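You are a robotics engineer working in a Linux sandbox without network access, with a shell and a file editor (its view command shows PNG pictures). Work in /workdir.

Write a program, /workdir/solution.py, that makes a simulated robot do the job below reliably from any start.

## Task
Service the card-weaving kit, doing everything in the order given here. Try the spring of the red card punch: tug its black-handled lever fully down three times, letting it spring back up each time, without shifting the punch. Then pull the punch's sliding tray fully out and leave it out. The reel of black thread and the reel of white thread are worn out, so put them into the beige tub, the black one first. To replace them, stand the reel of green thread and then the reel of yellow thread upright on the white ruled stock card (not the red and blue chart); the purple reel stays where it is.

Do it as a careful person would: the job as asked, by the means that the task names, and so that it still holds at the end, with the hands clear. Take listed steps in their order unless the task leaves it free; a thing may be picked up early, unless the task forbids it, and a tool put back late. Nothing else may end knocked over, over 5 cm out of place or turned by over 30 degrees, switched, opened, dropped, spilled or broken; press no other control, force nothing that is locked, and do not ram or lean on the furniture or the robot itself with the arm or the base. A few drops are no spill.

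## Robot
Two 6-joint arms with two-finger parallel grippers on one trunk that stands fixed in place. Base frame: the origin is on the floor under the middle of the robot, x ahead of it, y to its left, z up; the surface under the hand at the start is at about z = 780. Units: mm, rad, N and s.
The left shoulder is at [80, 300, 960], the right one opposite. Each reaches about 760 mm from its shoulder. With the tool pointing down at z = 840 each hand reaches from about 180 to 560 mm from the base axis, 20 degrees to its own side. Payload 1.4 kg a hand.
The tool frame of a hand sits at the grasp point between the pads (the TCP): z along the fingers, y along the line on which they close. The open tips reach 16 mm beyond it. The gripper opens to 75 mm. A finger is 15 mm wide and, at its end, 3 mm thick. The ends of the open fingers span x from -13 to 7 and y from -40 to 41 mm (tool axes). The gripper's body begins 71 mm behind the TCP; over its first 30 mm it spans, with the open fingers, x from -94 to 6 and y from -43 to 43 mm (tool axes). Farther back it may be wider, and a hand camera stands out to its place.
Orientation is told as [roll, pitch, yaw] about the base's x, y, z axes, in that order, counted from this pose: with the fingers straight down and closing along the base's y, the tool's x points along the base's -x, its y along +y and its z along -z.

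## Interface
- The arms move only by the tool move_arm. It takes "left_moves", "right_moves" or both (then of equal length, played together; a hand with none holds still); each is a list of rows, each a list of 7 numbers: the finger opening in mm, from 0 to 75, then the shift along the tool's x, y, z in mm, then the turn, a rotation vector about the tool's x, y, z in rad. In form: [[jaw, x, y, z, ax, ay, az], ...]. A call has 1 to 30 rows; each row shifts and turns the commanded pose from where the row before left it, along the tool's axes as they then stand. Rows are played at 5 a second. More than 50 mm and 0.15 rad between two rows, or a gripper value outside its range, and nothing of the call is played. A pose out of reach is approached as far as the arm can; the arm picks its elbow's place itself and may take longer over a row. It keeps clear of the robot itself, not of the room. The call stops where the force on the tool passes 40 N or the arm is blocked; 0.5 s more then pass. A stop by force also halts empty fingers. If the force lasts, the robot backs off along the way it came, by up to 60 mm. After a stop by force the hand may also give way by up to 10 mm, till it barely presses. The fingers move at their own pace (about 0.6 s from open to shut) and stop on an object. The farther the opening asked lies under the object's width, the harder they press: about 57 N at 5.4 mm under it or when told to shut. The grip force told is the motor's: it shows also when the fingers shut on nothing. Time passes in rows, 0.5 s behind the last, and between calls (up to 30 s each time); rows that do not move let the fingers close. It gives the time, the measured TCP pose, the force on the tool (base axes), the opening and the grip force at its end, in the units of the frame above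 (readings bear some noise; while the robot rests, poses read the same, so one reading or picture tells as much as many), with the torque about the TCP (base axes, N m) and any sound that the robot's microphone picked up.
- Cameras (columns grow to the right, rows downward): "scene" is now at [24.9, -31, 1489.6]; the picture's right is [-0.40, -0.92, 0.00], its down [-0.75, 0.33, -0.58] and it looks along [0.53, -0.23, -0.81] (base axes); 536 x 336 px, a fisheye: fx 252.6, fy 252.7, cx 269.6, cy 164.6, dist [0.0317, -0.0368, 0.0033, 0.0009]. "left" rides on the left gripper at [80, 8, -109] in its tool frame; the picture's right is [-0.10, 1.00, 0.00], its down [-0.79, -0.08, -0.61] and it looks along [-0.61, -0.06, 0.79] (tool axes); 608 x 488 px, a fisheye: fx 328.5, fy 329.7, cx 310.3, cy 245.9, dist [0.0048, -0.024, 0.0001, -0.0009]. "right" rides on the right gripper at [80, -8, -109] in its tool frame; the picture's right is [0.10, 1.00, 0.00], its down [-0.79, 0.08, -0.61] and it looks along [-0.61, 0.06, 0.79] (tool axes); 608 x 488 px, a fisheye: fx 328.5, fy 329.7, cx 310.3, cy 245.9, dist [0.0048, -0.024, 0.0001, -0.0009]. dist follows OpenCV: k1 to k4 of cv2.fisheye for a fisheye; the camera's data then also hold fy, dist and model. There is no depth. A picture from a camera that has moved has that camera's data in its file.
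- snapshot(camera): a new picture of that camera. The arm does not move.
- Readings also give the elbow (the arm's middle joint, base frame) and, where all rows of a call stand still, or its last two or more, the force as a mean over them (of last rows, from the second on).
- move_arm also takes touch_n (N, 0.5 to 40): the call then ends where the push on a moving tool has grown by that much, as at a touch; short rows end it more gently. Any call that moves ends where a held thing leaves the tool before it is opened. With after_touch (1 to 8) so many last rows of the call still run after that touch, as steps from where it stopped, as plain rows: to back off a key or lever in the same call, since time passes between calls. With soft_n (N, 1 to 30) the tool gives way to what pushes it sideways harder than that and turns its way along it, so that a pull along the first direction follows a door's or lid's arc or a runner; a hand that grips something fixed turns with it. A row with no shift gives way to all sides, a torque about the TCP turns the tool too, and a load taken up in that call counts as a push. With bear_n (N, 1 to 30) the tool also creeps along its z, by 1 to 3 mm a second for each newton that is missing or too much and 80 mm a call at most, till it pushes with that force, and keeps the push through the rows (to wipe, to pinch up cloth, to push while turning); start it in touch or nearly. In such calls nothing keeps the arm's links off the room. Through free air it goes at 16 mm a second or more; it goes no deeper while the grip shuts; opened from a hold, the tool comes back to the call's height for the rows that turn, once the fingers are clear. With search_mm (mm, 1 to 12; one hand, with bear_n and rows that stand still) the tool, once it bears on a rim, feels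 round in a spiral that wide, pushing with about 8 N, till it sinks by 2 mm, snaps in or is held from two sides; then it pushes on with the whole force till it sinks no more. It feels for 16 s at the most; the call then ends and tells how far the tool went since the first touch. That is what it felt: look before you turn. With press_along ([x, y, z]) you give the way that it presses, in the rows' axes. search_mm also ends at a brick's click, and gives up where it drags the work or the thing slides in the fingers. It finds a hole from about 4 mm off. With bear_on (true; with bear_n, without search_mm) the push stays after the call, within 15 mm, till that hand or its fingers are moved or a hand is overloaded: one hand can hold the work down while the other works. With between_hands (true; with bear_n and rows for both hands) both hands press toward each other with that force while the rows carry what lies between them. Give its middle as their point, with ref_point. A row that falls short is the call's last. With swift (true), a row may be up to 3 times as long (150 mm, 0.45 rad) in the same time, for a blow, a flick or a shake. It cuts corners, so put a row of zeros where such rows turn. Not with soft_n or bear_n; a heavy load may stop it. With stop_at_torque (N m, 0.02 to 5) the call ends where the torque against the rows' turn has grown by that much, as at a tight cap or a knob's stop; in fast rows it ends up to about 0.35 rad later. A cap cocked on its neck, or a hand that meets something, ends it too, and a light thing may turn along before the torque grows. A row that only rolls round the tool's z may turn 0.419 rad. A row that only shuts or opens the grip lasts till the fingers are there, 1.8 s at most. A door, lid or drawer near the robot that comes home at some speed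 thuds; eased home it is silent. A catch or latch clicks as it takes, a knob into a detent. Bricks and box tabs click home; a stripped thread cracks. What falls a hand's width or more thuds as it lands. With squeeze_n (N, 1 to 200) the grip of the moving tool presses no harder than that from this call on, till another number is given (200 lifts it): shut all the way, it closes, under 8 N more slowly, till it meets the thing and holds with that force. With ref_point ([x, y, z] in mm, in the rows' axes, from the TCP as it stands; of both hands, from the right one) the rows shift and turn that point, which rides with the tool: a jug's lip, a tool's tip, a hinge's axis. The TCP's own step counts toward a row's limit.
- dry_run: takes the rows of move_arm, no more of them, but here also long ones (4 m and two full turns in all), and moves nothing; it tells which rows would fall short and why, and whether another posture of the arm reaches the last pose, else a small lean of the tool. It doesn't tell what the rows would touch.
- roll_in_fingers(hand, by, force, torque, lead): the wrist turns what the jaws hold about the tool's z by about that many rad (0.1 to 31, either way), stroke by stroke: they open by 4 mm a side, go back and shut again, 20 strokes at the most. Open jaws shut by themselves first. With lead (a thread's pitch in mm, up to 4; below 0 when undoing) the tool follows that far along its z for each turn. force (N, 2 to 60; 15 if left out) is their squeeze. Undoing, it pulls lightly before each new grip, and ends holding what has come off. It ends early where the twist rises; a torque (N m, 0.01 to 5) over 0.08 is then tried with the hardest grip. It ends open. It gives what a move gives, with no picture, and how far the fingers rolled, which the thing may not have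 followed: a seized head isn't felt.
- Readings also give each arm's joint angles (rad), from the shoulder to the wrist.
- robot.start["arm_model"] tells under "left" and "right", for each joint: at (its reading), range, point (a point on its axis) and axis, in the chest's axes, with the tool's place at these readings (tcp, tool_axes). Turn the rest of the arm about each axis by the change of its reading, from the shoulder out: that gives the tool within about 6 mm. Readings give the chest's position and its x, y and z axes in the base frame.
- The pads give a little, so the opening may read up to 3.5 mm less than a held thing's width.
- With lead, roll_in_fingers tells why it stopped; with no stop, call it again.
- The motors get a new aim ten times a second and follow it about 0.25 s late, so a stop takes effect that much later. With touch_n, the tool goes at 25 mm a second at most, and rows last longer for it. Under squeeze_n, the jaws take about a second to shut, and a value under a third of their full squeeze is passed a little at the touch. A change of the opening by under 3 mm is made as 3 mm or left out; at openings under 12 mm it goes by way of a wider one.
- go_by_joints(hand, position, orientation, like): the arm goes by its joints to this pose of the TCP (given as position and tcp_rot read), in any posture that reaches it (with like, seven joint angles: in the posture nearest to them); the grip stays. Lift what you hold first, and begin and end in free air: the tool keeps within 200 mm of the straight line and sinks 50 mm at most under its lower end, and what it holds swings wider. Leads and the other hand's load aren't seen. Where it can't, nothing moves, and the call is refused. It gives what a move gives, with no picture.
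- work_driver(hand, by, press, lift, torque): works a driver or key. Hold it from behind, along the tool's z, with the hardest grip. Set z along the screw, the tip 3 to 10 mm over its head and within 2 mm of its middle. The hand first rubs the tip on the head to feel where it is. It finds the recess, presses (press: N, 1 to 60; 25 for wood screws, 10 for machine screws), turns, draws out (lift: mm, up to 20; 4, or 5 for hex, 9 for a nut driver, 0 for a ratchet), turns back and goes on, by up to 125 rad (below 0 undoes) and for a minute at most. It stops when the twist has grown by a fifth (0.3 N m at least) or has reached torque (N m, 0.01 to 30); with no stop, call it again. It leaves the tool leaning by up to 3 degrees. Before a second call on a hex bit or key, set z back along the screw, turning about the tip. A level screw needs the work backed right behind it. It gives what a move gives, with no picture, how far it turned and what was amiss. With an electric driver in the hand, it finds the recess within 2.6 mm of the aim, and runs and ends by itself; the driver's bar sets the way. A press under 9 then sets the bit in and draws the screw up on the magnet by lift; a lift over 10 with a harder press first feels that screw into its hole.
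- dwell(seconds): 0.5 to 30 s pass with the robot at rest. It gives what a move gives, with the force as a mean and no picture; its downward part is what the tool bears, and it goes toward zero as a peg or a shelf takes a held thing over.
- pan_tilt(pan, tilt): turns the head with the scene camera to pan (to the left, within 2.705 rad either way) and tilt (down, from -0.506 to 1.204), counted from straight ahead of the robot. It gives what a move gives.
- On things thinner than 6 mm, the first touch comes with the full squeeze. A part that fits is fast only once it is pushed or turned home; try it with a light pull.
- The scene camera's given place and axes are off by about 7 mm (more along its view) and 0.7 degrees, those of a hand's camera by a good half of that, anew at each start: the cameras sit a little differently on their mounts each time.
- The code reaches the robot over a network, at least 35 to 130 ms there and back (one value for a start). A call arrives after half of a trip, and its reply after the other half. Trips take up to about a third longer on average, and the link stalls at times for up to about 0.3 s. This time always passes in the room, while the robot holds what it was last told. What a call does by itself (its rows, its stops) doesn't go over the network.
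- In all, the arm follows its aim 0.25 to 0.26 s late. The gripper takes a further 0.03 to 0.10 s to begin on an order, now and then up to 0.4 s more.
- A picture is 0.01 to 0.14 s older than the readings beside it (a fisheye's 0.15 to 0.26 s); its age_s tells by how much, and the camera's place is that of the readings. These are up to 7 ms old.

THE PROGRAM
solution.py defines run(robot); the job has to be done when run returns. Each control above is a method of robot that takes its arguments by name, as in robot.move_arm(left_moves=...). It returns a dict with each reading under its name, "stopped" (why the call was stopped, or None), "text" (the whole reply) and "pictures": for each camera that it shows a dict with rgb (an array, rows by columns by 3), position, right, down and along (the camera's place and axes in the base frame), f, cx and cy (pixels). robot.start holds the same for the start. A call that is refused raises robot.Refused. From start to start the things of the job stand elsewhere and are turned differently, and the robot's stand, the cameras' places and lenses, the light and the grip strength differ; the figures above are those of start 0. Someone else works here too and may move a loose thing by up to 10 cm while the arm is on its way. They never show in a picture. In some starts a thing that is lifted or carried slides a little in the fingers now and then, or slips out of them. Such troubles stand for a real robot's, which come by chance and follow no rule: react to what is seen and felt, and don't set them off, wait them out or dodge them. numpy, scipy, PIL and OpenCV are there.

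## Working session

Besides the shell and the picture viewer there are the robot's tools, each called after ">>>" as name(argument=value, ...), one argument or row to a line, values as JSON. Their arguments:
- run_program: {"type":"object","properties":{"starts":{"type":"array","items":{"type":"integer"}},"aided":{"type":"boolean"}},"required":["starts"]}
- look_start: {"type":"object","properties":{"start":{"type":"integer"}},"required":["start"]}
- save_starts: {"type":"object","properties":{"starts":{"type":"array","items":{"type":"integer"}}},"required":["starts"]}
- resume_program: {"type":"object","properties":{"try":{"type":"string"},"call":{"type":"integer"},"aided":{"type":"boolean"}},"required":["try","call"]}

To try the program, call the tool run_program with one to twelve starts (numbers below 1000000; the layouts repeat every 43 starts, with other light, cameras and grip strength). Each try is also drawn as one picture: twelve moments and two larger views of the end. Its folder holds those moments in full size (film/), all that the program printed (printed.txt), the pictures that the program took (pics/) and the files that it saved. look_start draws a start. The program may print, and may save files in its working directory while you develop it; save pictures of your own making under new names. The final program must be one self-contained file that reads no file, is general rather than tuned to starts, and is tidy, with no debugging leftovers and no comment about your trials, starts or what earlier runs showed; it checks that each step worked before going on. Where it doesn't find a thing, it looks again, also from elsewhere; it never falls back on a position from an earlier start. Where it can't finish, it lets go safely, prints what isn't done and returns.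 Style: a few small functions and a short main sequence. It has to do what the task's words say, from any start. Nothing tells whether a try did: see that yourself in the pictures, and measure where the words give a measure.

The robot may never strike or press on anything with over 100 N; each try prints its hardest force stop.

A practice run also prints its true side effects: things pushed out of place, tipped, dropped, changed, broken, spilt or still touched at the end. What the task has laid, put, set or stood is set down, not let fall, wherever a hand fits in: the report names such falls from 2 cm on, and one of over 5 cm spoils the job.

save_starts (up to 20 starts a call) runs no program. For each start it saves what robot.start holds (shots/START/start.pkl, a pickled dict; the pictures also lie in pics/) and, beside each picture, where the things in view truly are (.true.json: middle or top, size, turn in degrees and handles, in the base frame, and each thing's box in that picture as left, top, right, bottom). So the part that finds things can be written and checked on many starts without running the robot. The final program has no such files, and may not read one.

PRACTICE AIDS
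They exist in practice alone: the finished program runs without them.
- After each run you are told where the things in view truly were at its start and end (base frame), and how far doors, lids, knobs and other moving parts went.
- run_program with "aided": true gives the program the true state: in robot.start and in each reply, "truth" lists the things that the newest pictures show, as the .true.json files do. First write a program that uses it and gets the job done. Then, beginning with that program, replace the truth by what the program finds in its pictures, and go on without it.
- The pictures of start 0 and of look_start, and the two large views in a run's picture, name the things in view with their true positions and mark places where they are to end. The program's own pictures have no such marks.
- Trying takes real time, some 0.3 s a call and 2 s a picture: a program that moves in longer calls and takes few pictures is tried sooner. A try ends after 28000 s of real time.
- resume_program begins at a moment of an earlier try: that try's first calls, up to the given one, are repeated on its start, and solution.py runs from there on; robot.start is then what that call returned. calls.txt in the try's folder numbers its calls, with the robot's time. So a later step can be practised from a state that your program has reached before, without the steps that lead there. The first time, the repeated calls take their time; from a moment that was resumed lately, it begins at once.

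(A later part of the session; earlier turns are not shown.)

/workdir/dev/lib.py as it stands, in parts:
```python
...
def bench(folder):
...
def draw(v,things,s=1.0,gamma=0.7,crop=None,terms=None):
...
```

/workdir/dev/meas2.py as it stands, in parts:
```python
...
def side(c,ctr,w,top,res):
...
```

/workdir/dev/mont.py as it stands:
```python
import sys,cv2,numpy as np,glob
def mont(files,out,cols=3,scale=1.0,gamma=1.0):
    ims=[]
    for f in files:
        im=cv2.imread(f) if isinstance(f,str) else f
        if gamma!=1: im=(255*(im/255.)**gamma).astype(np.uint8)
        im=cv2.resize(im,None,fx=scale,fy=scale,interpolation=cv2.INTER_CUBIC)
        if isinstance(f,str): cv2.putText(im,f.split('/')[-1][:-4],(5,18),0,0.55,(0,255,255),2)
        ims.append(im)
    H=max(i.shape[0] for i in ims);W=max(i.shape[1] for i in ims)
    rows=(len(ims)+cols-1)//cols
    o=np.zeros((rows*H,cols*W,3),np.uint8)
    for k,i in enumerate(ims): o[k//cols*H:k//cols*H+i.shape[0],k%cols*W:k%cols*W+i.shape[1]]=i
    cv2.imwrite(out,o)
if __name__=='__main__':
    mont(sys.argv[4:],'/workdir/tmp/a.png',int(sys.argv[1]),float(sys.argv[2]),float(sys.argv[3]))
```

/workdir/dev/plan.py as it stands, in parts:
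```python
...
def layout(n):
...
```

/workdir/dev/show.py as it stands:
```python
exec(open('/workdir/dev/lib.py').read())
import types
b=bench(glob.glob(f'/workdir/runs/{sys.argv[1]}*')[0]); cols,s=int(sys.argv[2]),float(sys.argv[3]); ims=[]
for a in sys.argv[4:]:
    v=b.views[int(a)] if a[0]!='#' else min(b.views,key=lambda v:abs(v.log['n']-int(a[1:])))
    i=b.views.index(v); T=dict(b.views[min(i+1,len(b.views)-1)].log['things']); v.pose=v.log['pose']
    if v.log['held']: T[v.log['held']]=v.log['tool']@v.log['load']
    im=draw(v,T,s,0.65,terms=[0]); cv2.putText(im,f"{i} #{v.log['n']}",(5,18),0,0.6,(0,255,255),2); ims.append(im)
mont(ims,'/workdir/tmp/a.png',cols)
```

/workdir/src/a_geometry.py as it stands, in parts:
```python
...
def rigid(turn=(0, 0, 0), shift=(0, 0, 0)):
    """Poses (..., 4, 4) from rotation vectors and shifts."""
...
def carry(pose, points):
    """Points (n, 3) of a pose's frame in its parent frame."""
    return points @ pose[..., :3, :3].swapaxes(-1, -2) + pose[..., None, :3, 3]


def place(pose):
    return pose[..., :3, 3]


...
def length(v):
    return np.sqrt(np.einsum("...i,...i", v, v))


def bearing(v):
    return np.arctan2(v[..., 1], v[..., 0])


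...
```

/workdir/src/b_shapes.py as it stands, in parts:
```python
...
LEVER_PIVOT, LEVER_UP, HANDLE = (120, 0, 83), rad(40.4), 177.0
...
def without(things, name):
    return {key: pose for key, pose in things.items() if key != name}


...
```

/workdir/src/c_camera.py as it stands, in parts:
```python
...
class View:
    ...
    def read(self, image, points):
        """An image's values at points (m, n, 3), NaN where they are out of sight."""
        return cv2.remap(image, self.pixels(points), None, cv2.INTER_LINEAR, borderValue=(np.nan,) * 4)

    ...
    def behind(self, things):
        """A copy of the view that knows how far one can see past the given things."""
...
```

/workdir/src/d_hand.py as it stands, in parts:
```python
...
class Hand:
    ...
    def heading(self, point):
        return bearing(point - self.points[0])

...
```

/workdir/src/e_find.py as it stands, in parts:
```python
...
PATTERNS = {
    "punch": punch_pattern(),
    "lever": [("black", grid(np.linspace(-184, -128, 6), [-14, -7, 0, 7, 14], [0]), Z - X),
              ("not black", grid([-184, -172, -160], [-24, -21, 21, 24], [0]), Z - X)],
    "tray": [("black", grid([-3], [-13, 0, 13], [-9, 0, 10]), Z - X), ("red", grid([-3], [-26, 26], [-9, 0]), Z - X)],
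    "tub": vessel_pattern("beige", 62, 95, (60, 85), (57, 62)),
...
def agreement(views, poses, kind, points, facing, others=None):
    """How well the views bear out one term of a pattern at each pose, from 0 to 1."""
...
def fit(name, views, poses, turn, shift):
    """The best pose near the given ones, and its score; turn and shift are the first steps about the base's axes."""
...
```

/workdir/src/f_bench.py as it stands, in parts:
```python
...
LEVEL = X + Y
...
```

View /workdir/tmp/a.png

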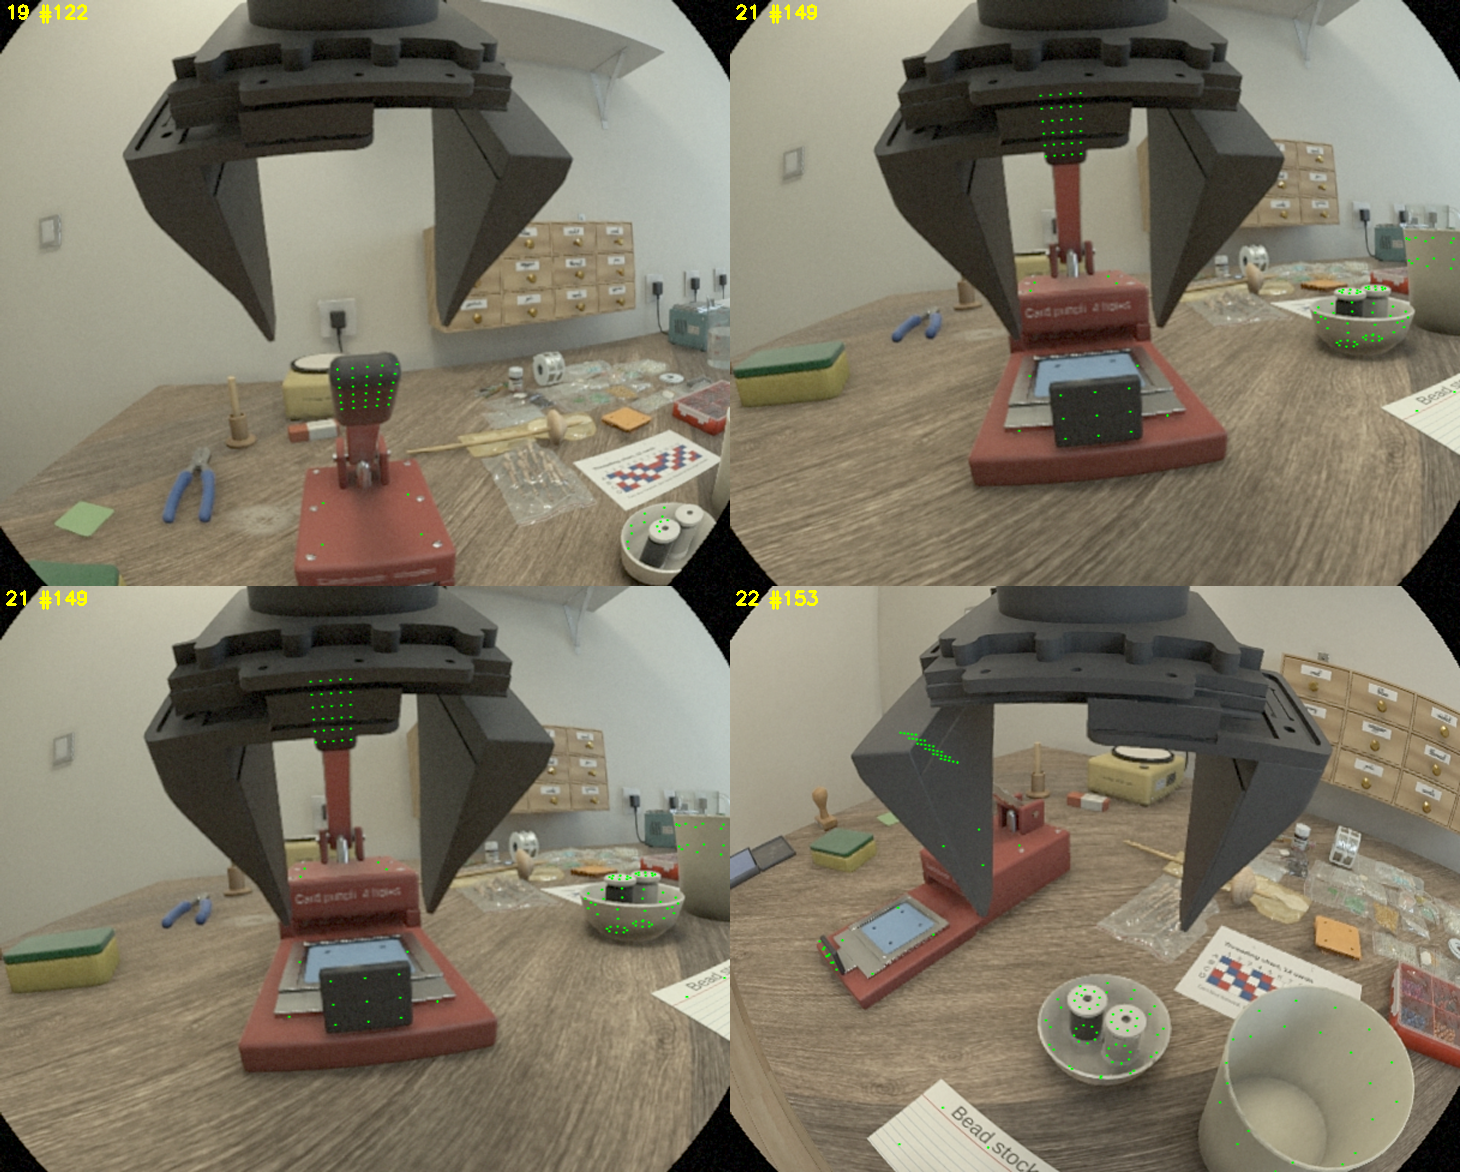

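```bash
cd /workdir && cat > tmp/t.py <<'E'
exec(open('/workdir/dev/lib.py').read())
b=bench('/workdir/runs/021_start1'); ims=[]
for i in (23,24):
    v=b.views[i]; v.pose=v.log['pose']; T=b.views[23].log['things']
    ims.append(draw(v,{},4,0.8,crop=(place(T['dish'])+20*Z,90)))
    b.things=dict(T)
    for nm in ('black','white'):
        for at in ('black','white'):
            w=v.behind(without(T,at)); p=fit('binned black',[w],T[at][None],0*Z,1*LEVEL)[0] if at=='black' else T[at]
            print(i,nm,'at',at,[float(np.round(agreement([w],p[None],*t)[0],2)) for t in PATTERNS[nm]])
    w=v.behind(without(T,'black'))
    pts=carry(T['black'],PATTERNS['black'][2][1]); print(np.c_[w.read(w.tones,pts[None])[0],length(pts-place(w.pose))<w.read(w.depth,pts[None])[0]][12:].T)
mont(ims,'/workdir/tmp/a.png',2)
E
python3 tmp/t.py
```

```text
23 black at black [0.55, 0.91, 0.53, 0.54]
23 black at white [0.02, 0.89, 0.2, 0.26]
23 white at black [0.55, 0.91, 0.16, 0.54]
23 white at white [0.02, 0.89, 0.53, 0.26]
[[-0.21 -1.16 -0.27  0.27 -0.3  -1.15  0.27  0.23  0.23 -0.8   0.22  0.23  0.11  0.36  0.4  -0.7   0.42  0.39  0.1  -0.58  0.33  0.25  0.24 -1.86]
 [-0.12 -0.15 -0.14 -0.15 -0.17 -0.16 -0.14 -0.12 -0.13 -0.14 -0.14 -0.12 -0.11 -0.15 -0.14 -0.19 -0.14 -0.15 -0.17 -0.13 -0.14 -0.14 -0.13 -0.08]
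 [ 0.05  0.05  0.1   0.13  0.13  0.1   0.11  0.09  0.1   0.12  0.08  0.08  0.07  0.1   0.1   0.24  0.12  0.11  0.11  0.12  0.11  0.1   0.11 -0.08]
 [ 0.    1.    1.    1.    0.    0.    0.    0.    0.    0.    0.    0.    1.    1.    1.    1.    1.    1.    1.    1.    0.    0.    0.    1.  ]]
24 black at black [0.59, 0.92, 0.38, 0.61]
24 black at white [0.02, 0.91, 0.37, 0.29]
24 white at black [0.59, 0.92, 0.39, 0.61]
24 white at white [0.02, 0.91, 0.34, 0.29]
[[-0.76 -1.24 -0.25  0.37 -0.17 -1.13  0.28  0.24  0.12 -0.91  0.23  0.31  0.09  0.43  0.44 -0.76  0.44  0.4   0.27 -0.58  0.32  0.28  0.23 -1.64]
 [-0.09 -0.16 -0.12 -0.16 -0.16 -0.1  -0.14 -0.14 -0.13 -0.16 -0.13 -0.12 -0.13 -0.14 -0.14 -0.25 -0.13 -0.15 -0.16 -0.13 -0.13 -0.13 -0.13 -0.11]
 [-0.02  0.03  0.11  0.13  0.15  0.18  0.09  0.1   0.11  0.08  0.09  0.07  0.07  0.09  0.1   0.23  0.11  0.11  0.15  0.09  0.11  0.1   0.12  0.01]
 [ 0.    1.    1.    1.    1.    0.    0.    0.    0.    0.    0.    0.    1.    1.    1.    1.    1.    1.    1.    1.    0.    1.    0.    1.  ]]
```

View /workdir/tmp/a.png

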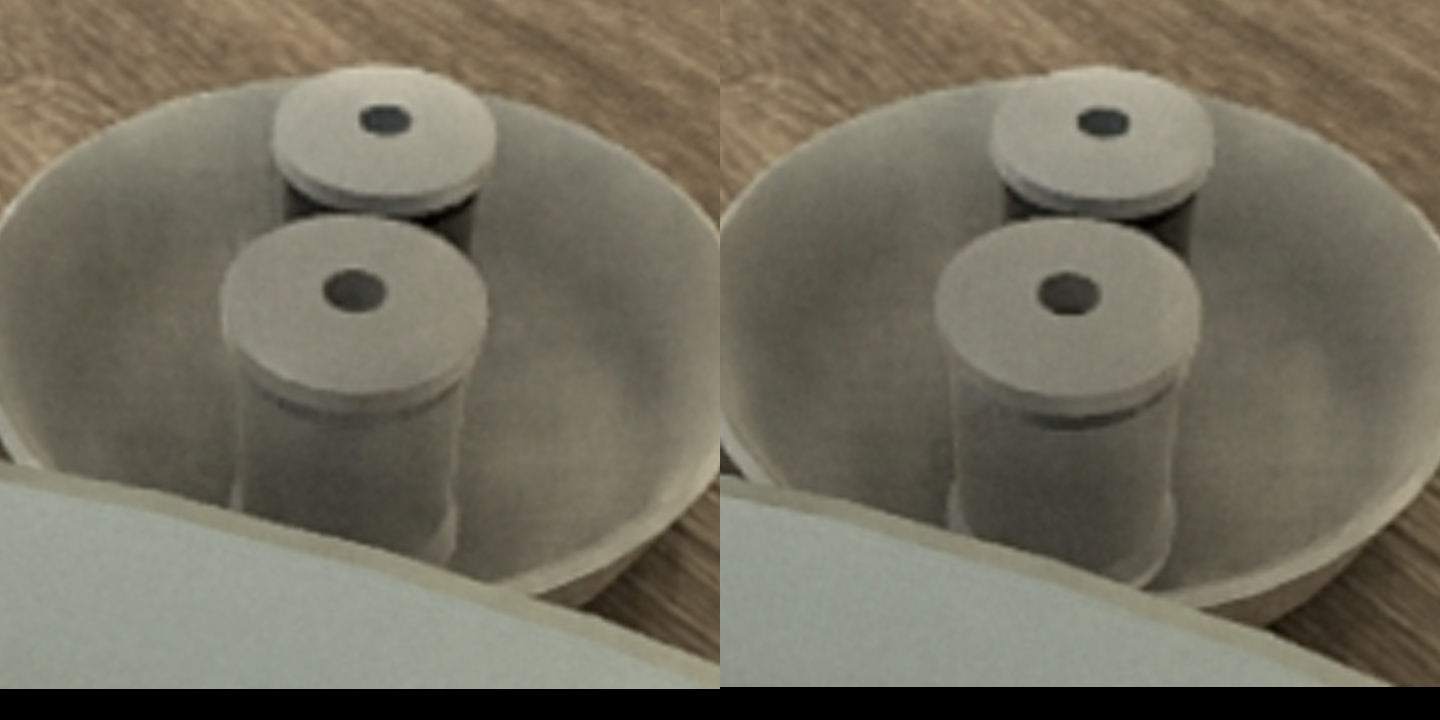

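```bash
cd /workdir && grep -h "MOVED" -B3 runs/021_start*/log.txt | cut -c1-210 | head -50; echo; grep "picture" runs/021_start4/log.txt | awk '{print $4,$5}' | uniq -c
```

```text
#304 519s move_reel>put>follow>steer r n3 [ 622.7 -274.2  842.6] y-42 t35 l-0 F[-2.1 -1.3 -1.3] w26.8 g16.4 in hand [-3.8  1.8  2.1] tilt 13/10 foot 803
#305 520s move_reel>put>follow>steer r n3 [ 621.7 -275.4  843.1] y-43 t35 l-0 F[-3.6 -0.3 -1.7] w26.8 g16.8 in hand [-4.   2.   1.7] tilt 13/10 foot 804
#306 521s move_reel>put>follow>steer r n3 [ 624.4 -276.2  846.7] y-43 t35 l0 F[ 2.7  0.3 -1.3] w26.8 g16.5 in hand [-3.2  2.8  2.1] tilt 14/11 foot 807
#307 523s move_reel>put>let_go>grip r n5 [ 624.2 -275.1  846.1] y-43 t35 l-0 F[ 0.1 -0.2 -1.2] w36.0 g0.1 MOVED waste tub [ 0. -2.  0.]
--
#326 552s move_reel>pick>follow>steer r n4 [369.2 -39.1 854. ] y-0 t16 l-0 F[-2.4 -2.1  1.2] w46.0 g0.0
#327 554s move_reel>pick>follow>steer r n3 [368.1 -38.6 848.3] y-0 t15 l-0 F[-0.9 -0.9  0.7] w46.0 g0.1
#328 555s move_reel>pick>follow>steer r n4 [368.3 -39.  831.4] y-0 t15 l-0 F[ 0.  -0.4  1.4] w46.0 g0.1
#329 556s move_reel>pick>follow>steer r n4 [367.1 -39.8 813.2] y-0 t15 l-0 F[-0.3  0.6  1.7] w46.0 g0.1 MOVED pasteboard stock card [ 30. -50.   0.]
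--
#370 616s move_reel>pick>follow>steer r n4 [ 511.  -230.7  850.3] y-9 t20 l0 F[0.9 0.3 0.9] w46.0 g0.0
#371 617s move_reel>pick>follow>steer r n4 [ 508.5 -231.1  832.4] y-9 t20 l0 F[ 0.5 -0.3  1.4] w46.0 g0.1
#372 618s move_reel>pick>follow>steer r n4 [ 508.5 -231.7  812.6] y-9 t20 l-0 F[-0.9 -1.2  2.1] w46.0 g0.1
#373 621s move_reel>pick>grip r n5 [ 509.5 -232.4  811.4] y-9 t20 l-0 F[0.3 0.  2. ] w26.0 g17.1 MOVED waste tub [3. 3. 0.]

      2 scene explore
      8 right explore>survey>look>view
      8 left explore>survey>look>view
      8 right explore>hunt>look>view
      3 right try_spring>tug_lever>approach>refresh>look>view
      1 right try_spring>approach>refresh>look>view
      1 right pull_tray>approach>refresh>look>view
      1 right pull_tray>look>view
      1 right move_reel>inspect>refresh>look>view
      1 right move_reel>pick>approach>refresh>look>view
      1 right move_reel>pick>look>view
      1 right move_reel>put>approach>refresh>look>view
      3 right move_reel>put>approach>inspect>refresh>look>view
      8 right move_reel>put>approach>inspect>hunt>look>view
      1 right move_reel>put>approach>refresh>look>view
      2 right move_reel>put>approach>inspect>refresh>look>view
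      1 right move_reel>put>approach>refresh>look>view
      2 right move_reel>put>approach>inspect>refresh>look>view
      1 right move_reel>put>approach>refresh>look>view
      3 right move_reel>put>approach>inspect>refresh>look>view
      2 right move_reel>put>approach>inspect>hunt>look>view
      1 right move_reel>put>approach>refresh>look>view
      1 right move_reel>put>refresh>look>view
      1 right move_reel>inspect>refresh>look>view
      1 right move_reel>pick>approach>refresh>look>view
      1 right move_reel>pick>look>view
      1 right move_reel>put>approach>refresh>look>view
      1 right move_reel>put>refresh>look>view
      1 right move_reel>inspect>refresh>look>view
      1 right move_reel>pick>approach>refresh>look>view
      1 right move_reel>pick>look>view
      1 right move_reel>put>approach>refresh>look>view
      4 right move_reel>inspect>refresh>look>view
      2 right move_reel>inspect>hunt>look>view
      1 right move_reel>pick>approach>refresh>look>view
      1 right move_reel>pick>look>view
      1 right move_reel>put>approach>refresh>look>view
      1 right move_reel>inspect>refresh>look>view
```

```bash
cd /workdir && for s in 3 4 7; do echo start $s; grep -h "in hand" runs/021_start$s/log.txt | sed -E 's/^(#[0-9]+) [0-9]+s move_reel>([a-z_>]+) .* w([0-9.]+) g([0-9.]+).* in hand/\1 \2 w\3/' | awk '{k=$2; if (k!=p) print; p=k}' | cut -c1-120; done | head -90
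```

```text
start 3
#216 pick>steer w26.0 [0.3 0.4 1.6] tilt 3/14 foot 786
#221 put>approach>travel w26.0 [-3.9  7.8  2.4] tilt 27/21 foot 899
#222 put>approach>steer w26.0 [-3.5  6.8  3. ] tilt 27/21 foot 897
#225 put>follow>steer w26.0 [-3.8  7.2  3.6] tilt 27/21 foot 883
#286 pick>steer w26.8 [0.2 0.1 0.4] tilt 1/7 foot 794
#291 put>approach>travel w26.8 [-5.4  3.8  5.5] tilt 18/16 foot 921
#292 put>approach>steer w26.8 [-5.1  4.5  5. ] tilt 18/16 foot 919
#295 put>follow>steer w26.8 [-5.4  3.6  3.7] tilt 17/15 foot 902
#331 pick>steer w26.4 [0.2 0.  0.7] tilt 2/2 foot 786
#336 put>approach>travel w26.4 [-1.4  0.9  1.8] tilt 1/1 foot 822
#337 put>approach>steer w26.4 [-0.9  0.7  1.8] tilt 0/0 foot 827
#340 put>approach>travel w26.4 [-2.5  1.   1.9] tilt 0/0 foot 828
#341 put>approach>steer w26.4 [-0.4  2.2  1.8] tilt 0/0 foot 829
#344 put>follow>steer w26.4 [-2.2  1.2  2.3] tilt 0/0 foot 817
#347 put>steer w26.4 [-2.4  2.1  1.8] tilt 0/0 foot 781
#374 pick>steer w26.0 [0. 0. 0.] tilt 3/3 foot 785
#379 put>approach>travel w26.0 [-0.3 -1.5  0.3] tilt 1/1 foot 824
#380 put>approach>steer w26.0 [0.5 0.1 0.9] tilt 0/0 foot 830
#383 put>follow>steer w26.0 [-0.1 -0.5  1.3] tilt 1/1 foot 823
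#387 put>steer w26.0 [0.1 0.5 0.6] tilt 0/0 foot 781
start 4
#179 pick>steer w27.0 [ 0.2 -0.   0.7] tilt 1/1 foot 790
#184 put>approach>travel w27.0 [-1.7 -0.9  0.8] tilt 10/9 foot 902
#185 put>approach>steer w27.0 [-1.4 -0.7  1.2] tilt 10/10 foot 901
#188 put>approach>inspect>view_point>travel w27.0 [-1.3 -0.1  1.6] tilt 5/5 foot 898
#197 put>approach>inspect>hunt>view_point>travel w27.0 [-2.1 -3.4  2.8] tilt 5/5 foot 925
#221 put>approach>travel w27.0 [-1.1  0.2  0.9] tilt 9/9 foot 900
#222 put>approach>steer w27.0 [-0.8 -0.7  0.9] tilt 10/10 foot 902
#225 put>approach>inspect>view_point>travel w27.0 [-1.5 -1.1  0.9] tilt 5/5 foot 901
#231 put>approach>travel w27.0 [-5.2 -2.4  3. ] tilt 14/15 foot 911
#232 put>approach>steer w27.0 [-3.8 -0.8  1.2] tilt 14/15 foot 910
#235 put>approach>inspect>view_point>travel w27.0 [-2.3  0.8  1.1] tilt 1/1 foot 946
#241 put>approach>travel w27.0 [-1.1  0.8  1.5] tilt 9/9 foot 902
#242 put>approach>steer w27.0 [-1.6 -0.2  1.1] tilt 10/9 foot 901
#245 put>approach>inspect>view_point>travel w27.0 [-1.6 -1.3  1.5] tilt 5/5 foot 901
#254 put>approach>inspect>hunt>view_point>travel w27.0 [-2.3 -3.4  1.8] tilt 5/5 foot 925
#260 put>approach>travel w27.0 [-3.6 -1.8  1.5] tilt 23/23 foot 1028
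#262 put>approach>steer w27.0 [-2.5 -0.7  0.8] tilt 9/10 foot 901
#265 put>follow>steer w27.0 [-1.1 -0.6  1.7] tilt 10/10 foot 886
#301 pick>steer w26.9 [0.1 0.  0.4] tilt 0/0 foot 797
#306 put>approach>travel w26.9 [-1.2  3.9 -0.3] tilt 6/6 foot 917
#307 put>approach>steer w26.9 [-0.7  1.7 -0.3] tilt 5/5 foot 913
#310 put>follow>steer w26.9 [-0.5  1.1 -0.1] tilt 5/5 foot 896
#339 pick>steer w26.2 [0.1 0.  0.4] tilt 1/1 foot 792
#344 put>approach>travel w26.2 [-0.8 -0.8  0.6] tilt 0/0 foot 835
#345 put>approach>steer w26.2 [-0.1 -0.2  0.4] tilt 0/0 foot 832
#348 put>follow>steer w26.2 [-0.4 -2.3  0. ] tilt 0/0 foot 814
#351 put>steer w26.2 [-0.  -0.7  0.3] tilt 0/0 foot 781
#386 pick>steer w26.0 [0.2 0.  0.7] tilt 1/1 foot 789
#391 put>approach>travel w26.0 [ 0.4 -1.3  1.4] tilt 1/1 foot 830
#392 put>approach>steer w26.0 [-1.  -1.7  0.5] tilt 0/0 foot 830
#395 put>follow>steer w26.0 [-1.1 -1.3  0.3] tilt 1/1 foot 821
#399 put>steer w26.0 [-0.7 -1.6  0.8] tilt 0/0 foot 781
start 7
#164 pick>steer w27.0 [0.2 0.1 0.4] tilt 1/7 foot 794
#169 put>approach>travel w27.0 [-2.6  2.8  1.1] tilt 10/5 foot 907
#170 put>approach>steer w27.0 [-1.8  0.7  1.2] tilt 10/5 foot 907
#173 put>follow>steer w27.0 [-1.4 -1.1  1.3] tilt 10/4 foot 876
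#216 pick>steer w27.2 [ 1.3 -0.   1.8] tilt 1/1 foot 790
#221 put>approach>travel w27.2 [ 0.5 -1.   0.8] tilt 10/10 foot 900
#222 put>approach>steer w27.2 [ 1.9 -2.4  2. ] tilt 10/9 foot 908
#225 put>follow>steer w27.2 [ 0.5 -2.7 -0.1] tilt 10/10 foot 893
#262 pick>steer w25.8 [ 0.  -0.   0.1] tilt 2/1 foot 780
#267 put>approach>travel w25.8 [ 0.2  2.4 -1.9] tilt 1/1 foot 828
#268 put>approach>steer w25.8 [ 0.2  0.9 -1.2] tilt 0/0 foot 834
#271 put>follow>steer w25.8 [-1.2 -2.1 -1.5] tilt 1/1 foot 823
#276 put>steer w25.8 [-1.3  0.6 -1.3] tilt 1/1 foot 781
#298 pick>steer w26.0 [ 0.2 -0.   0.9] tilt 1/1 foot 791
#303 put>approach>travel w26.0 [ 0.1 -2.3  0.3] tilt 0/1 foot 834
#304 put>approach>steer w26.2 [-0.1 -0.8  0.1] tilt 0/0 foot 831
#307 put>follow>steer w26.2 [ 0.6 -0.1  0.3] tilt 0/0 foot 819
#311 put>steer w26.2 [ 0.7 -0.  -0.3] tilt 0/0 foot 781
```

```bash
cd /workdir && grep -n "fit tub\|fit yellow\|fit purple\|fit card" runs/021_start4/log.txt | cut -c1-150 | head -75; python3 dev/show.py 021_start4 3 0.8 '#187' '#190' '#224' '#227' '#264' '#362' '#365' '#368' '#371'
```

```text
58:   fit tub v16 n12352 [ 237.3 -425.2  780. ] yaw0 up1.00 s0.65 0.6s
60:   fit card v16 n103068 [ 266.9 -541.   780. ] yaw64 up1.00 s0.93 0.8s
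64:   fit yellow v16 n76919 [ 327.4 -453.   801.5] yaw0 up1.00 s0.00 0.7s
65:   fit yellow v16 n923028 [ 425.5 -764.7  794. ] yaw173 up0.00 s0.40 5.5s
66:   fit yellow v16 n1 [ 426.4 -769.9  790.8] yaw85 up0.01 s0.40 0.1s
74:   fit yellow v2 n76919 [  236.  -1044.    801.5] yaw0 up1.00 s0.25 0.2s
75:   fit yellow v2 n923028 [ 240. -756.  794.] yaw0 up0.00 s0.25 0.9s
76:   fit yellow v2 n1 [ 240. -756.  794.] yaw0 up0.00 s0.25 0.0s
83:   fit yellow v4 n76919 [ 116.  -680.   801.5] yaw0 up1.00 s0.25 0.2s
84:   fit yellow v4 n923028 [ 192. -628.  794.] yaw15 up0.00 s0.25 1.6s
85:   fit yellow v4 n1 [ 192. -628.  794.] yaw15 up0.00 s0.25 0.0s
92:   fit yellow v4 n76919 [ 394.1 -599.5  805.5] yaw0 up1.00 s0.00 0.3s
93:   fit yellow v4 n923028 [ 402.8 -626.9  798. ] yaw85 up0.00 s0.40 1.4s
94:   fit yellow v4 n1 [ 408.5 -627.7  804.4] yaw-75 up-0.40 s0.41 0.0s
101:   fit yellow v4 n76919 [ 327.3 -453.3  801.5] yaw0 up1.00 s0.55 0.4s
102:   fit yellow v4 n923028 [ 366.9 -667.1  794. ] yaw102 up0.00 s0.00 1.7s
103:   fit yellow v4 n1 [ 362.4 -655.9  798.6] yaw76 up0.31 s0.00 0.0s
104:   fit purple v24 n76919 [ 326.6 -452.7  801.5] yaw0 up1.00 s0.00 0.9s
105:   fit purple v24 n923028 [ 235.1 -521.7  794. ] yaw75 up0.00 s0.00 8.3s
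106:   fit purple v24 n1 [ 231.6 -521.2  794.2] yaw7 up0.08 s0.00 0.1s
210:   fit card v1 n1 [ 267.7 -541.4  780. ] yaw65 up1.00 s0.85 moved [ 0.8 -0.4  0. ] 0.0s
213:   fit yellow v1 n1 [ 327.9 -453.3  801.5] yaw0 up1.00 s0.00 moved [ 0.6 -0.   0. ] 0.0s
214:   fit yellow v1 n4225 [ 327.8 -453.3  801.5] yaw0 up1.00 s0.00 moved [ 0.5 -0.   0. ] 0.0s
222:   fit tub v1 n1 [ 238.3 -413.8  780. ] yaw0 up1.00 s0.21 moved [ 1.  11.4  0. ] 0.0s
223:   fit tub v1 n676 [ 250.2 -556.6  780. ] yaw0 up1.00 s0.60 moved [  12.9 -131.4    0. ] 0.0s
224:   fit card v1 n1 [ 266.9 -539.3  780. ] yaw63 up1.00 s0.93 moved [-0.   1.7  0. ] 0.0s
227:   fit yellow v1 n1 [ 327.4 -453.5  801.5] yaw0 up1.00 s0.00 moved [ 0.  -0.2  0. ] 0.0s
228:   fit yellow v1 n4225 [ 327.4 -453.5  801.5] yaw0 up1.00 s0.00 moved [ 0.  -0.2  0. ] 0.0s
243:   fit tub v1 n1 [ 242.  -416.8  780. ] yaw0 up1.00 s0.47 moved [4.7 8.4 0. ] 0.0s
244:   fit tub v1 n676 [ 187.4 -558.5  780. ] yaw0 up1.00 s0.60 moved [ -49.9 -133.3    0. ] 0.0s
246:   fit card v1 n1 [ 267.9 -540.6  780. ] yaw64 up1.00 s0.88 moved [1.  0.4 0. ] 0.0s
252:   fit tub v1 n1 [ 241.1 -436.4  780. ] yaw0 up1.00 s0.42 moved [  3.7 -11.3   0. ] 0.0s
253:   fit tub v1 n676 [ 240.  -495.3  780. ] yaw0 up1.00 s0.55 moved [  2.7 -70.1   0. ] 0.0s
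257:   fit tub v1 n1 [ 230.1 -432.6  780. ] yaw0 up1.00 s0.40 moved [-7.2 -7.5  0. ] 0.0s
258:   fit tub v1 n676 [ 288.  -535.8  780. ] yaw0 up1.00 s0.50 moved [  50.7 -110.7    0. ] 0.0s
261:   fit card v1 n1 [ 268.1 -540.9  780. ] yaw64 up1.00 s0.86 moved [1.2 0.1 0. ] 0.0s
264:   fit tub v2 n676 [ 295.4 -506.4  780. ] yaw0 up1.00 s0.52 moved [ 58.  -81.3   0. ] 0.0s
268:   fit tub v1 n1 [ 251.6 -441.5  780. ] yaw0 up1.00 s0.44 moved [ 14.2 -16.4   0. ] 0.0s
269:   fit tub v1 n676 [ 264.9 -455.   780. ] yaw0 up1.00 s0.51 moved [ 27.6 -29.8   0. ] 0.0s
270:   fit tub v3 n676 [ 266. -453.  780.] yaw0 up1.00 s0.52 moved [ 28.7 -27.8   0. ] 0.1s
277:   fit tub v4 n12352 [ 266.2 -452.9  780. ] yaw0 up1.00 s0.55 moved [ 28.8 -27.7   0. ] 0.1s
284:   fit tub v4 n12352 [188.7 -98.8 780. ] yaw0 up1.00 s0.47 moved [-48.6 326.4   0. ] 0.1s
291:   fit tub v4 n12352 [ 446.3 -636.2  780. ] yaw0 up1.00 s0.45 moved [ 209. -211.    0.] 0.1s
298:   fit tub v4 n12352 [ 227.8 -599.6  780. ] yaw0 up1.00 s0.62 moved [  -9.6 -174.5    0. ] 0.1s
304:   fit tub v1 n1 [ 216.5 -596.8  780. ] yaw0 up1.00 s0.46 moved [-11.2   2.8   0. ] 0.0s
305:   fit tub v1 n676 [ 218.4 -512.5  780. ] yaw0 up1.00 s0.58 moved [-9.3 87.2  0. ] 0.0s
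307:   fit yellow v1 n1 [ 327.3 -454.7  801.5] yaw0 up1.00 s0.00 moved [-0.  -1.4  0. ] 0.0s
308:   fit yellow v1 n4225 [ 327.3 -454.7  801.5] yaw0 up1.00 s0.00 moved [-0.1 -1.4  0. ] 0.0s
312:   fit tub v1 n1 [ 223.6 -601.7  780. ] yaw0 up1.00 s0.40 moved [-4.2 -2.1  0. ] 0.0s
313:   fit tub v1 n676 [ 279.  -561.1  780. ] yaw0 up1.00 s0.57 moved [51.2 38.5  0. ] 0.0s
316:   fit card v1 n1 [ 268.2 -541.   780. ] yaw63 up1.00 s0.89 moved [1.3 0.  0. ] 0.0s
319:   fit yellow v1 n1 [ 326.9 -454.2  801.5] yaw0 up1.00 s0.00 moved [-0.4 -1.   0. ] 0.0s
320:   fit yellow v1 n4225 [ 326.9 -454.2  801.5] yaw0 up1.00 s0.00 moved [-0.4 -0.9  0. ] 0.0s
324:   fit tub v1 n1 [ 230.9 -599.4  780. ] yaw0 up1.00 s0.45 moved [3.1 0.2 0. ] 0.0s
325:   fit tub v1 n676 [ 243.8 -558.7  780. ] yaw0 up1.00 s0.57 moved [16.1 40.9  0. ] 0.0s
329:   fit yellow v1 n1 [ 326.6 -455.1  801.5] yaw0 up1.00 s0.00 moved [-0.7 -1.8  0. ] 0.0s
330:   fit yellow v1 n4225 [ 326.6 -455.   801.5] yaw0 up1.00 s0.00 moved [-0.7 -1.8  0. ] 0.0s
331:   fit tub v2 n676 [ 343.4 -660.2  780. ] yaw0 up1.00 s0.58 moved [115.7 -60.5   0. ] 0.0s
337:   fit tub v1 n1 [ 351.1 -639.7  780. ] yaw0 up1.00 s0.42 moved [ 7.6 20.5  0. ] 0.0s
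338:   fit tub v1 n676 [ 431.  -723.9  780. ] yaw0 up1.00 s0.56 moved [ 87.6 -63.7   0. ] 0.0s
342:   fit tub v1 n1 [ 334.9 -643.1  780. ] yaw0 up1.00 s0.49 moved [-8.6 17.1  0. ] 0.0s
343:   fit tub v1 n676 [ 214.4 -536.1  780. ] yaw0 up1.00 s0.64 moved [-129.1  124.     0. ] 0.0s
344:   fit card v1 n1 [ 268.6 -540.4  780. ] yaw64 up1.00 s0.88 moved [1.7 0.6 0. ] 0.0s
346:   fit yellow v1 n1 [ 327.1 -454.3  801.5] yaw0 up1.00 s0.00 moved [-0.3 -1.   0. ] 0.0s
347:   fit yellow v1 n4225 [ 327.1 -454.4  801.5] yaw0 up1.00 s0.00 moved [-0.3 -1.1  0. ] 0.0s
351:   fit tub v1 n1 [ 357.8 -666.7  780. ] yaw0 up1.00 s0.51 moved [14.3 -6.5  0. ] 0.0s
352:   fit tub v1 n676 [ 207.  -543.7  780. ] yaw0 up1.00 s0.68 moved [-136.4  116.5    0. ] 0.0s
355:   fit yellow v1 n1 [ 327.5 -453.9  801.5] yaw0 up1.00 s0.00 moved [ 0.1 -0.6  0. ] 0.0s
356:   fit yellow v1 n4225 [ 327.5 -453.9  801.5] yaw0 up1.00 s0.00 moved [ 0.2 -0.6  0. ] 0.0s
362:   fit tub v1 n1 [ 213.4 -546.4  780. ] yaw0 up1.00 s0.42 moved [ 6.3 -2.7  0. ] 0.0s
363:   fit tub v1 n676 [ 288.1 -510.1  780. ] yaw0 up1.00 s0.55 moved [81.  33.6  0. ] 0.0s
365:   fit yellow v1 n1 [ 326.8 -454.8  801.5] yaw0 up1.00 s0.00 moved [-0.6 -1.5  0. ] 0.0s
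366:   fit yellow v1 n4225 [ 326.8 -454.7  801.5] yaw0 up1.00 s0.00 moved [-0.6 -1.4  0. ] 0.0s
370:   fit tub v1 n1 [ 193.1 -544.1  780. ] yaw0 up1.00 s0.49 moved [-14.   -0.4   0. ] 0.0s
371:   fit tub v1 n676 [ 247.3 -528.9  780. ] yaw0 up1.00 s0.53 moved [40.3 14.8  0. ] 0.0s
```

View /workdir/tmp/a.png

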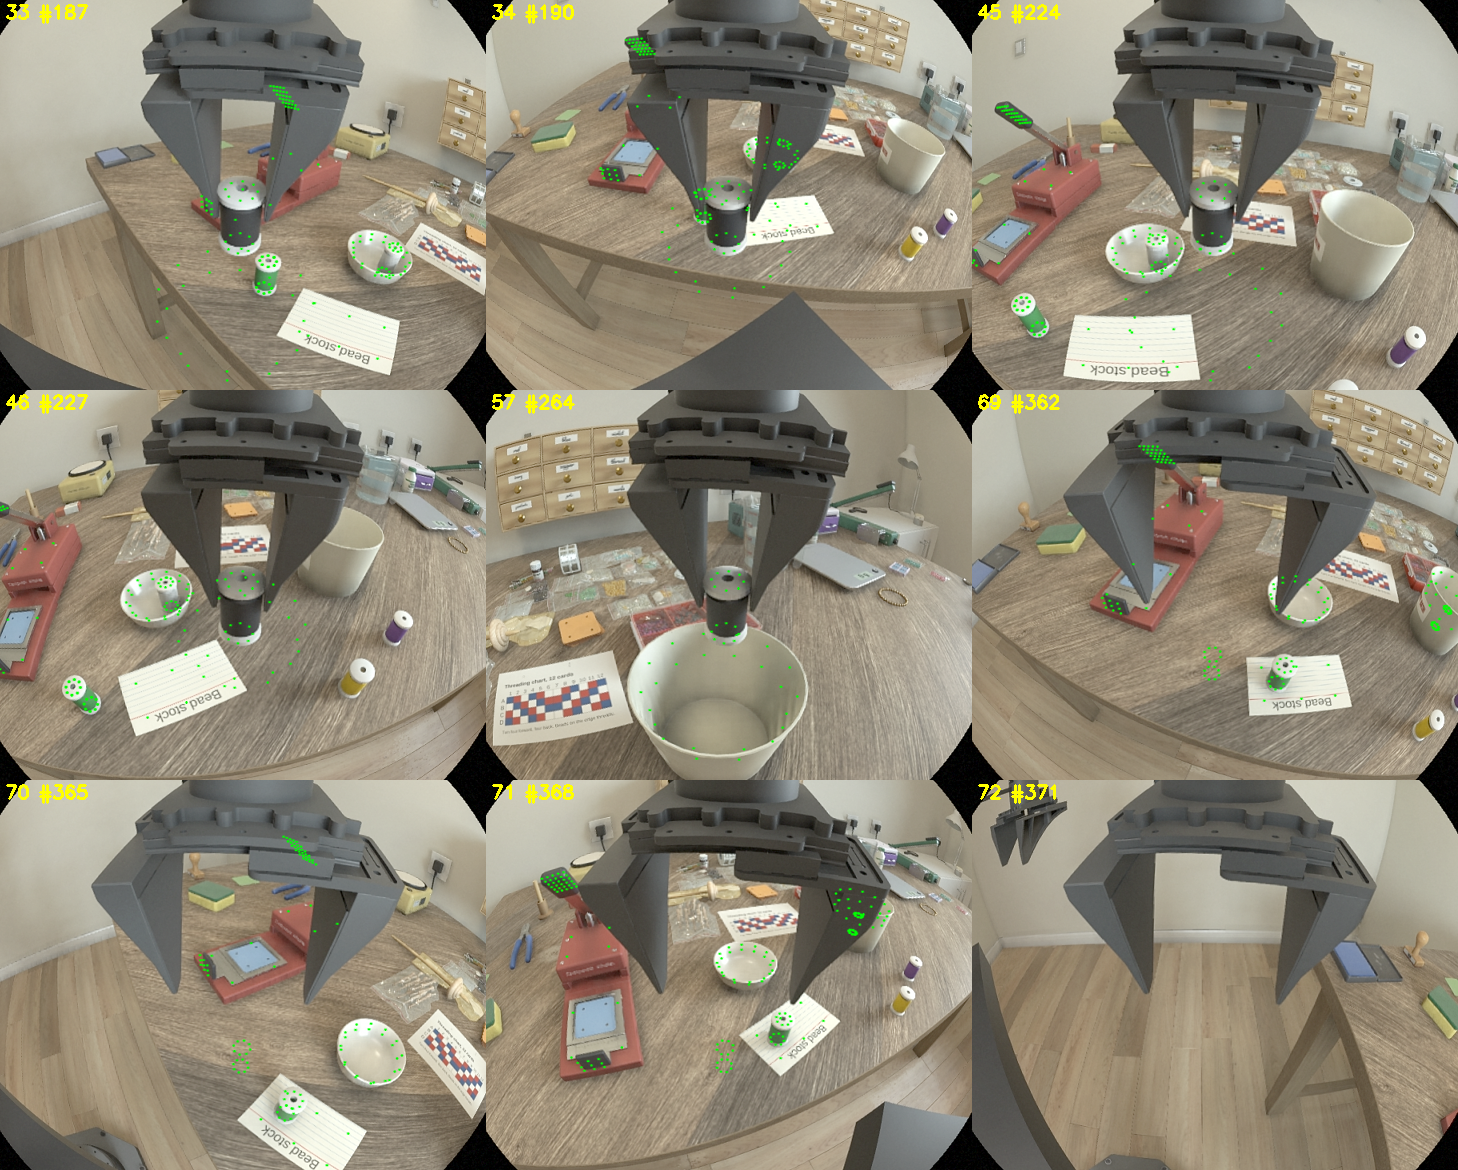

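```bash
cd /workdir && cat > tmp/t.py <<'E'
exec(open('/workdir/dev/plan.py').read().split("if __name__")[0])
for n in range(33):
    b=layout(n); T=b.things; s=f"{n:2d} yaw{np.degrees(bearing(T['punch'][:3,0])):4.0f} "
    H=place(T['lever']@rigid(shift=-HANDLE*X))
    for h in b.hands:
        s+=f"| {h.side[0]} "+' '.join(f"{k[:2]}{np.degrees(h.heading(p)):4.0f}/{length((p-h.points[0])[:2]):3.0f}" for k,p in [('handle',H)]+[(k,place(T[k])) for k in (('tub','card','green','yellow','purple') if h.side=='right' else ('card','green')) if k in T])
    print(s)
E
python3 tmp/t.py; grep -h "fit tub" runs/02[01]_start[012357]/log.txt runs/019*/log.txt | awk '{print $3,$4,$(NF>12?NF-6:NF-1)}' | head -0;  grep -h "fit tub" runs/02[01]_start[012357]/log.txt runs/019*/log.txt | grep -o "v[0-9]* n[0-9]*\| s0\.[0-9]*" | paste - - | sort | uniq -c | tr '\n' ';'
```

```text
 0 yaw   0 | r ha  33/662 tu  -6/552 ca   9/424 gr  28/401 ye  24/358 pu -22/453| l ha -23/605 ca -52/680 gr -49/543
 1 yaw   0 | r ha  45/718 tu  16/492 ca  40/447 gr  46/404 ye  33/355 pu  -3/371| l ha -10/513 ca -42/460 gr -48/421
 2 yaw   0 | r ha  34/731 tu  -5/588 ca  23/446 gr  27/622 ye   5/459 pu -14/485| l ha -17/634 ca -46/595 gr -30/639
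 3 yaw   0 | r ha  39/651 tu   4/529 ca  31/372 gr  42/380 ye   9/432 pu -18/389| l ha -21/540 ca -52/517 gr -51/446
 4 yaw -45 | r ha -19/514 tu -74/533 ca -49/318 gr -30/310 ye -82/345 pu -88/442| l ha -57/906 ca -76/866 gr -70/800
 5 yaw   0 | r ha  31/704 tu  -1/611 ca  17/422 gr  36/532 ye  13/515 pu -20/500| l ha -22/651 ca -50/627 gr -34/520
 6 yaw   0 | r ha  37/760 tu   6/472 ca  32/503 gr  44/567 ye  20/464 pu  -8/475| l ha -13/621 ca -38/538 gr -27/454
 7 yaw   0 | r ha  36/690 tu  -8/560 ca  25/421 gr  29/598 ye   4/331 pu -16/437| l ha -19/587 ca -48/572 gr -31/608
 8 yaw   0 | r ha  36/690 tu  -1/471 ca  26/434 gr  35/531 ye  15/399 pu -16/437| l ha -19/587 ca -46/566 gr -34/526
 9 yaw   0 | r ha  33/662 tu  -8/551 ca  29/398 gr  47/544 ye   3/333 pu -22/453| l ha -23/605 ca -49/535 gr -29/422
10 yaw   0 | r ha  31/704 tu  -3/587 ca  14/441 gr  25/546 ye  -2/385 pu -20/500| l ha -22/651 ca -49/650 gr -37/615
11 yaw   0 | r ha  34/731 tu  -4/600 ca  22/475 gr  35/526 ye   1/442 pu -14/485| l ha -17/634 ca -44/607 gr -35/521
12 yaw   0 | r ha  31/704 tu -10/633 ca  16/486 gr  28/510 ye -16/407 pu -20/500| l ha -22/651 ca -45/663 gr -39/578
13 yaw   0 | r ha  31/704 tu  -7/617 ca  25/472 gr  23/591 ye -15/442 pu -20/500| l ha -22/651 ca -43/589 gr -34/655
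14 yaw   0 | r ha  33/662 tu  -4/557 ca  28/455 gr  42/493 ye   8/329 pu -22/453| l ha -23/605 ca -44/559 gr -36/453
15 yaw   0 | r ha  39/651 tu   4/550 ca  38/404 gr  48/483 ye  17/365 pu -18/389| l ha -21/540 ca -48/473 gr -37/400
16 yaw   0 | r ha  34/731 tu  -2/526 ca  18/473 gr  30/600 ye   2/410 pu -14/485| l ha -17/634 ca -45/639 gr -30/598
17 yaw   0 | r ha  45/789 tu  13/551 ca  44/521 gr  58/656 ye  16/453 pu   4/421| l ha  -4/557 ca -32/440 gr  -7/351
18 yaw   0 | r ha  34/731 tu   5/618 ca  22/443 gr  39/490 ye   8/486 pu -14/485| l ha -17/634 ca -47/596 gr -37/477
19 yaw   0 | r ha  51/722 tu   4/459 ca  51/458 gr  61/503 ye  32/380 pu   5/321| l ha  -5/457 ca -40/374 gr -33/287
20 yaw   0 | r ha  32/773 tu -10/658 ca  23/522 gr  33/540 ye   1/429 pu -13/534| l ha -16/682 ca -39/619 gr -34/543
21 yaw   0 | r ha  34/731 tu  -0/533 ca  26/496 gr  32/610 ye   0/404 pu -14/485| l ha -17/634 ca -41/591 gr -28/589
22 yaw   0 | r ha  37/760 tu   8/627 ca  32/506 gr  50/627 ye   4/422 pu  -8/475| l ha -13/621 ca -38/540 gr -17/425
23 yaw   0 | r ha  34/731 tu   2/596 ca  28/481 gr  40/495 ye  -3/433 pu -14/485| l ha -17/634 ca -41/567 gr -37/471
24 yaw   0 | r ha  29/748 tu -10/651 ca  18/509 gr  41/583 ye  -7/459 pu -18/547| l ha -20/698 ca -42/653 gr -26/492
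25 yaw   0 | r ha  34/731 tu -12/612 ca   8/416 gr  43/518 ye  -7/387 pu -14/485| l ha -17/634 ca -53/681 gr -33/448
26 yaw   0 | r ha  34/731 tu  -3/550 ca  25/516 gr  29/625 ye  22/400 pu -14/485| l ha -17/635 ca -39/603 gr -29/624
27 yaw   0 | r ha  40/721 tu   7/544 ca  33/485 gr  34/634 ye  15/364 pu  -9/426| l ha -14/573 ca -40/528 gr -25/578
28 yaw   0 | r ha  45/789 tu   6/547 ca  39/505 gr  62/679 ye  22/487 pu   4/421| l ha  -4/557 ca -36/482 gr  -1/324
29 yaw   0 | r ha  36/690 tu  -9/543 ca  21/400 gr  34/463 ye   0/345 pu -16/437| l ha -19/587 ca -51/590 gr -42/512
30 yaw   0 | r ha  34/731 tu  -1/570 ca  23/491 gr  43/527 ye  -5/450| l ha -17/634 ca -42/610 gr -32/451
31 yaw   0 | r ha  36/690 tu  -2/525 ca  28/407 gr  30/533 ye  -0/342 pu -16/437| l ha -19/587 ca -49/542 gr -36/565
32 yaw   0 | r ha  36/690 tu   5/460 ca  26/426 gr  41/462 ye  -7/362 pu -16/437| l ha -19/587 ca -47/562 gr -40/461
      1 v1 n1	 s0.32;      1 v1 n1	 s0.37;      1 v1 n1	 s0.44;      1 v1 n1	 s0.48;      2 v1 n1	 s0.50;      1 v1 n1	 s0.51;      1 v1 n1	 s0.54;      1 v1 n1	 s0.57;      2 v1 n1	 s0.58;      1 v1 n1	 s0.59;      1 v1 n1	 s0.64;      2 v1 n1	 s0.65;      1 v1 n1	 s0.68;      2 v1 n1	 s0.70;      2 v1 n1	 s0.71;      3 v1 n1	 s0.72;     10 v1 n1	 s0.73;      4 v1 n1	 s0.74;     13 v1 n1	 s0.75;     17 v1 n1	 s0.76;      5 v1 n1	 s0.77;      1 v1 n1	 s0.80;      1 v1 n1	 s0.81;      1 v1 n1	 s0.82;      1 v1 n676	 s0.50;      2 v1 n676	 s0.52;      2 v1 n676	 s0.54;      1 v1 n676	 s0.56;      3 v1 n676	 s0.57;      2 v1 n676	 s0.58;      1 v1 n676	 s0.59;      1 v1 n676	 s0.64;      2 v1 n676	 s0.65;      1 v16 n17228	 s0.74;      1 v16 n17242	 s0.70;      1 v16 n17242	 s0.76;      1 v16 n17243	 s0.79;      1 v16 n17249	 s0.83;      1 v16 n17251	 s0.81;      1 v16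 n17255	 s0.80;
```

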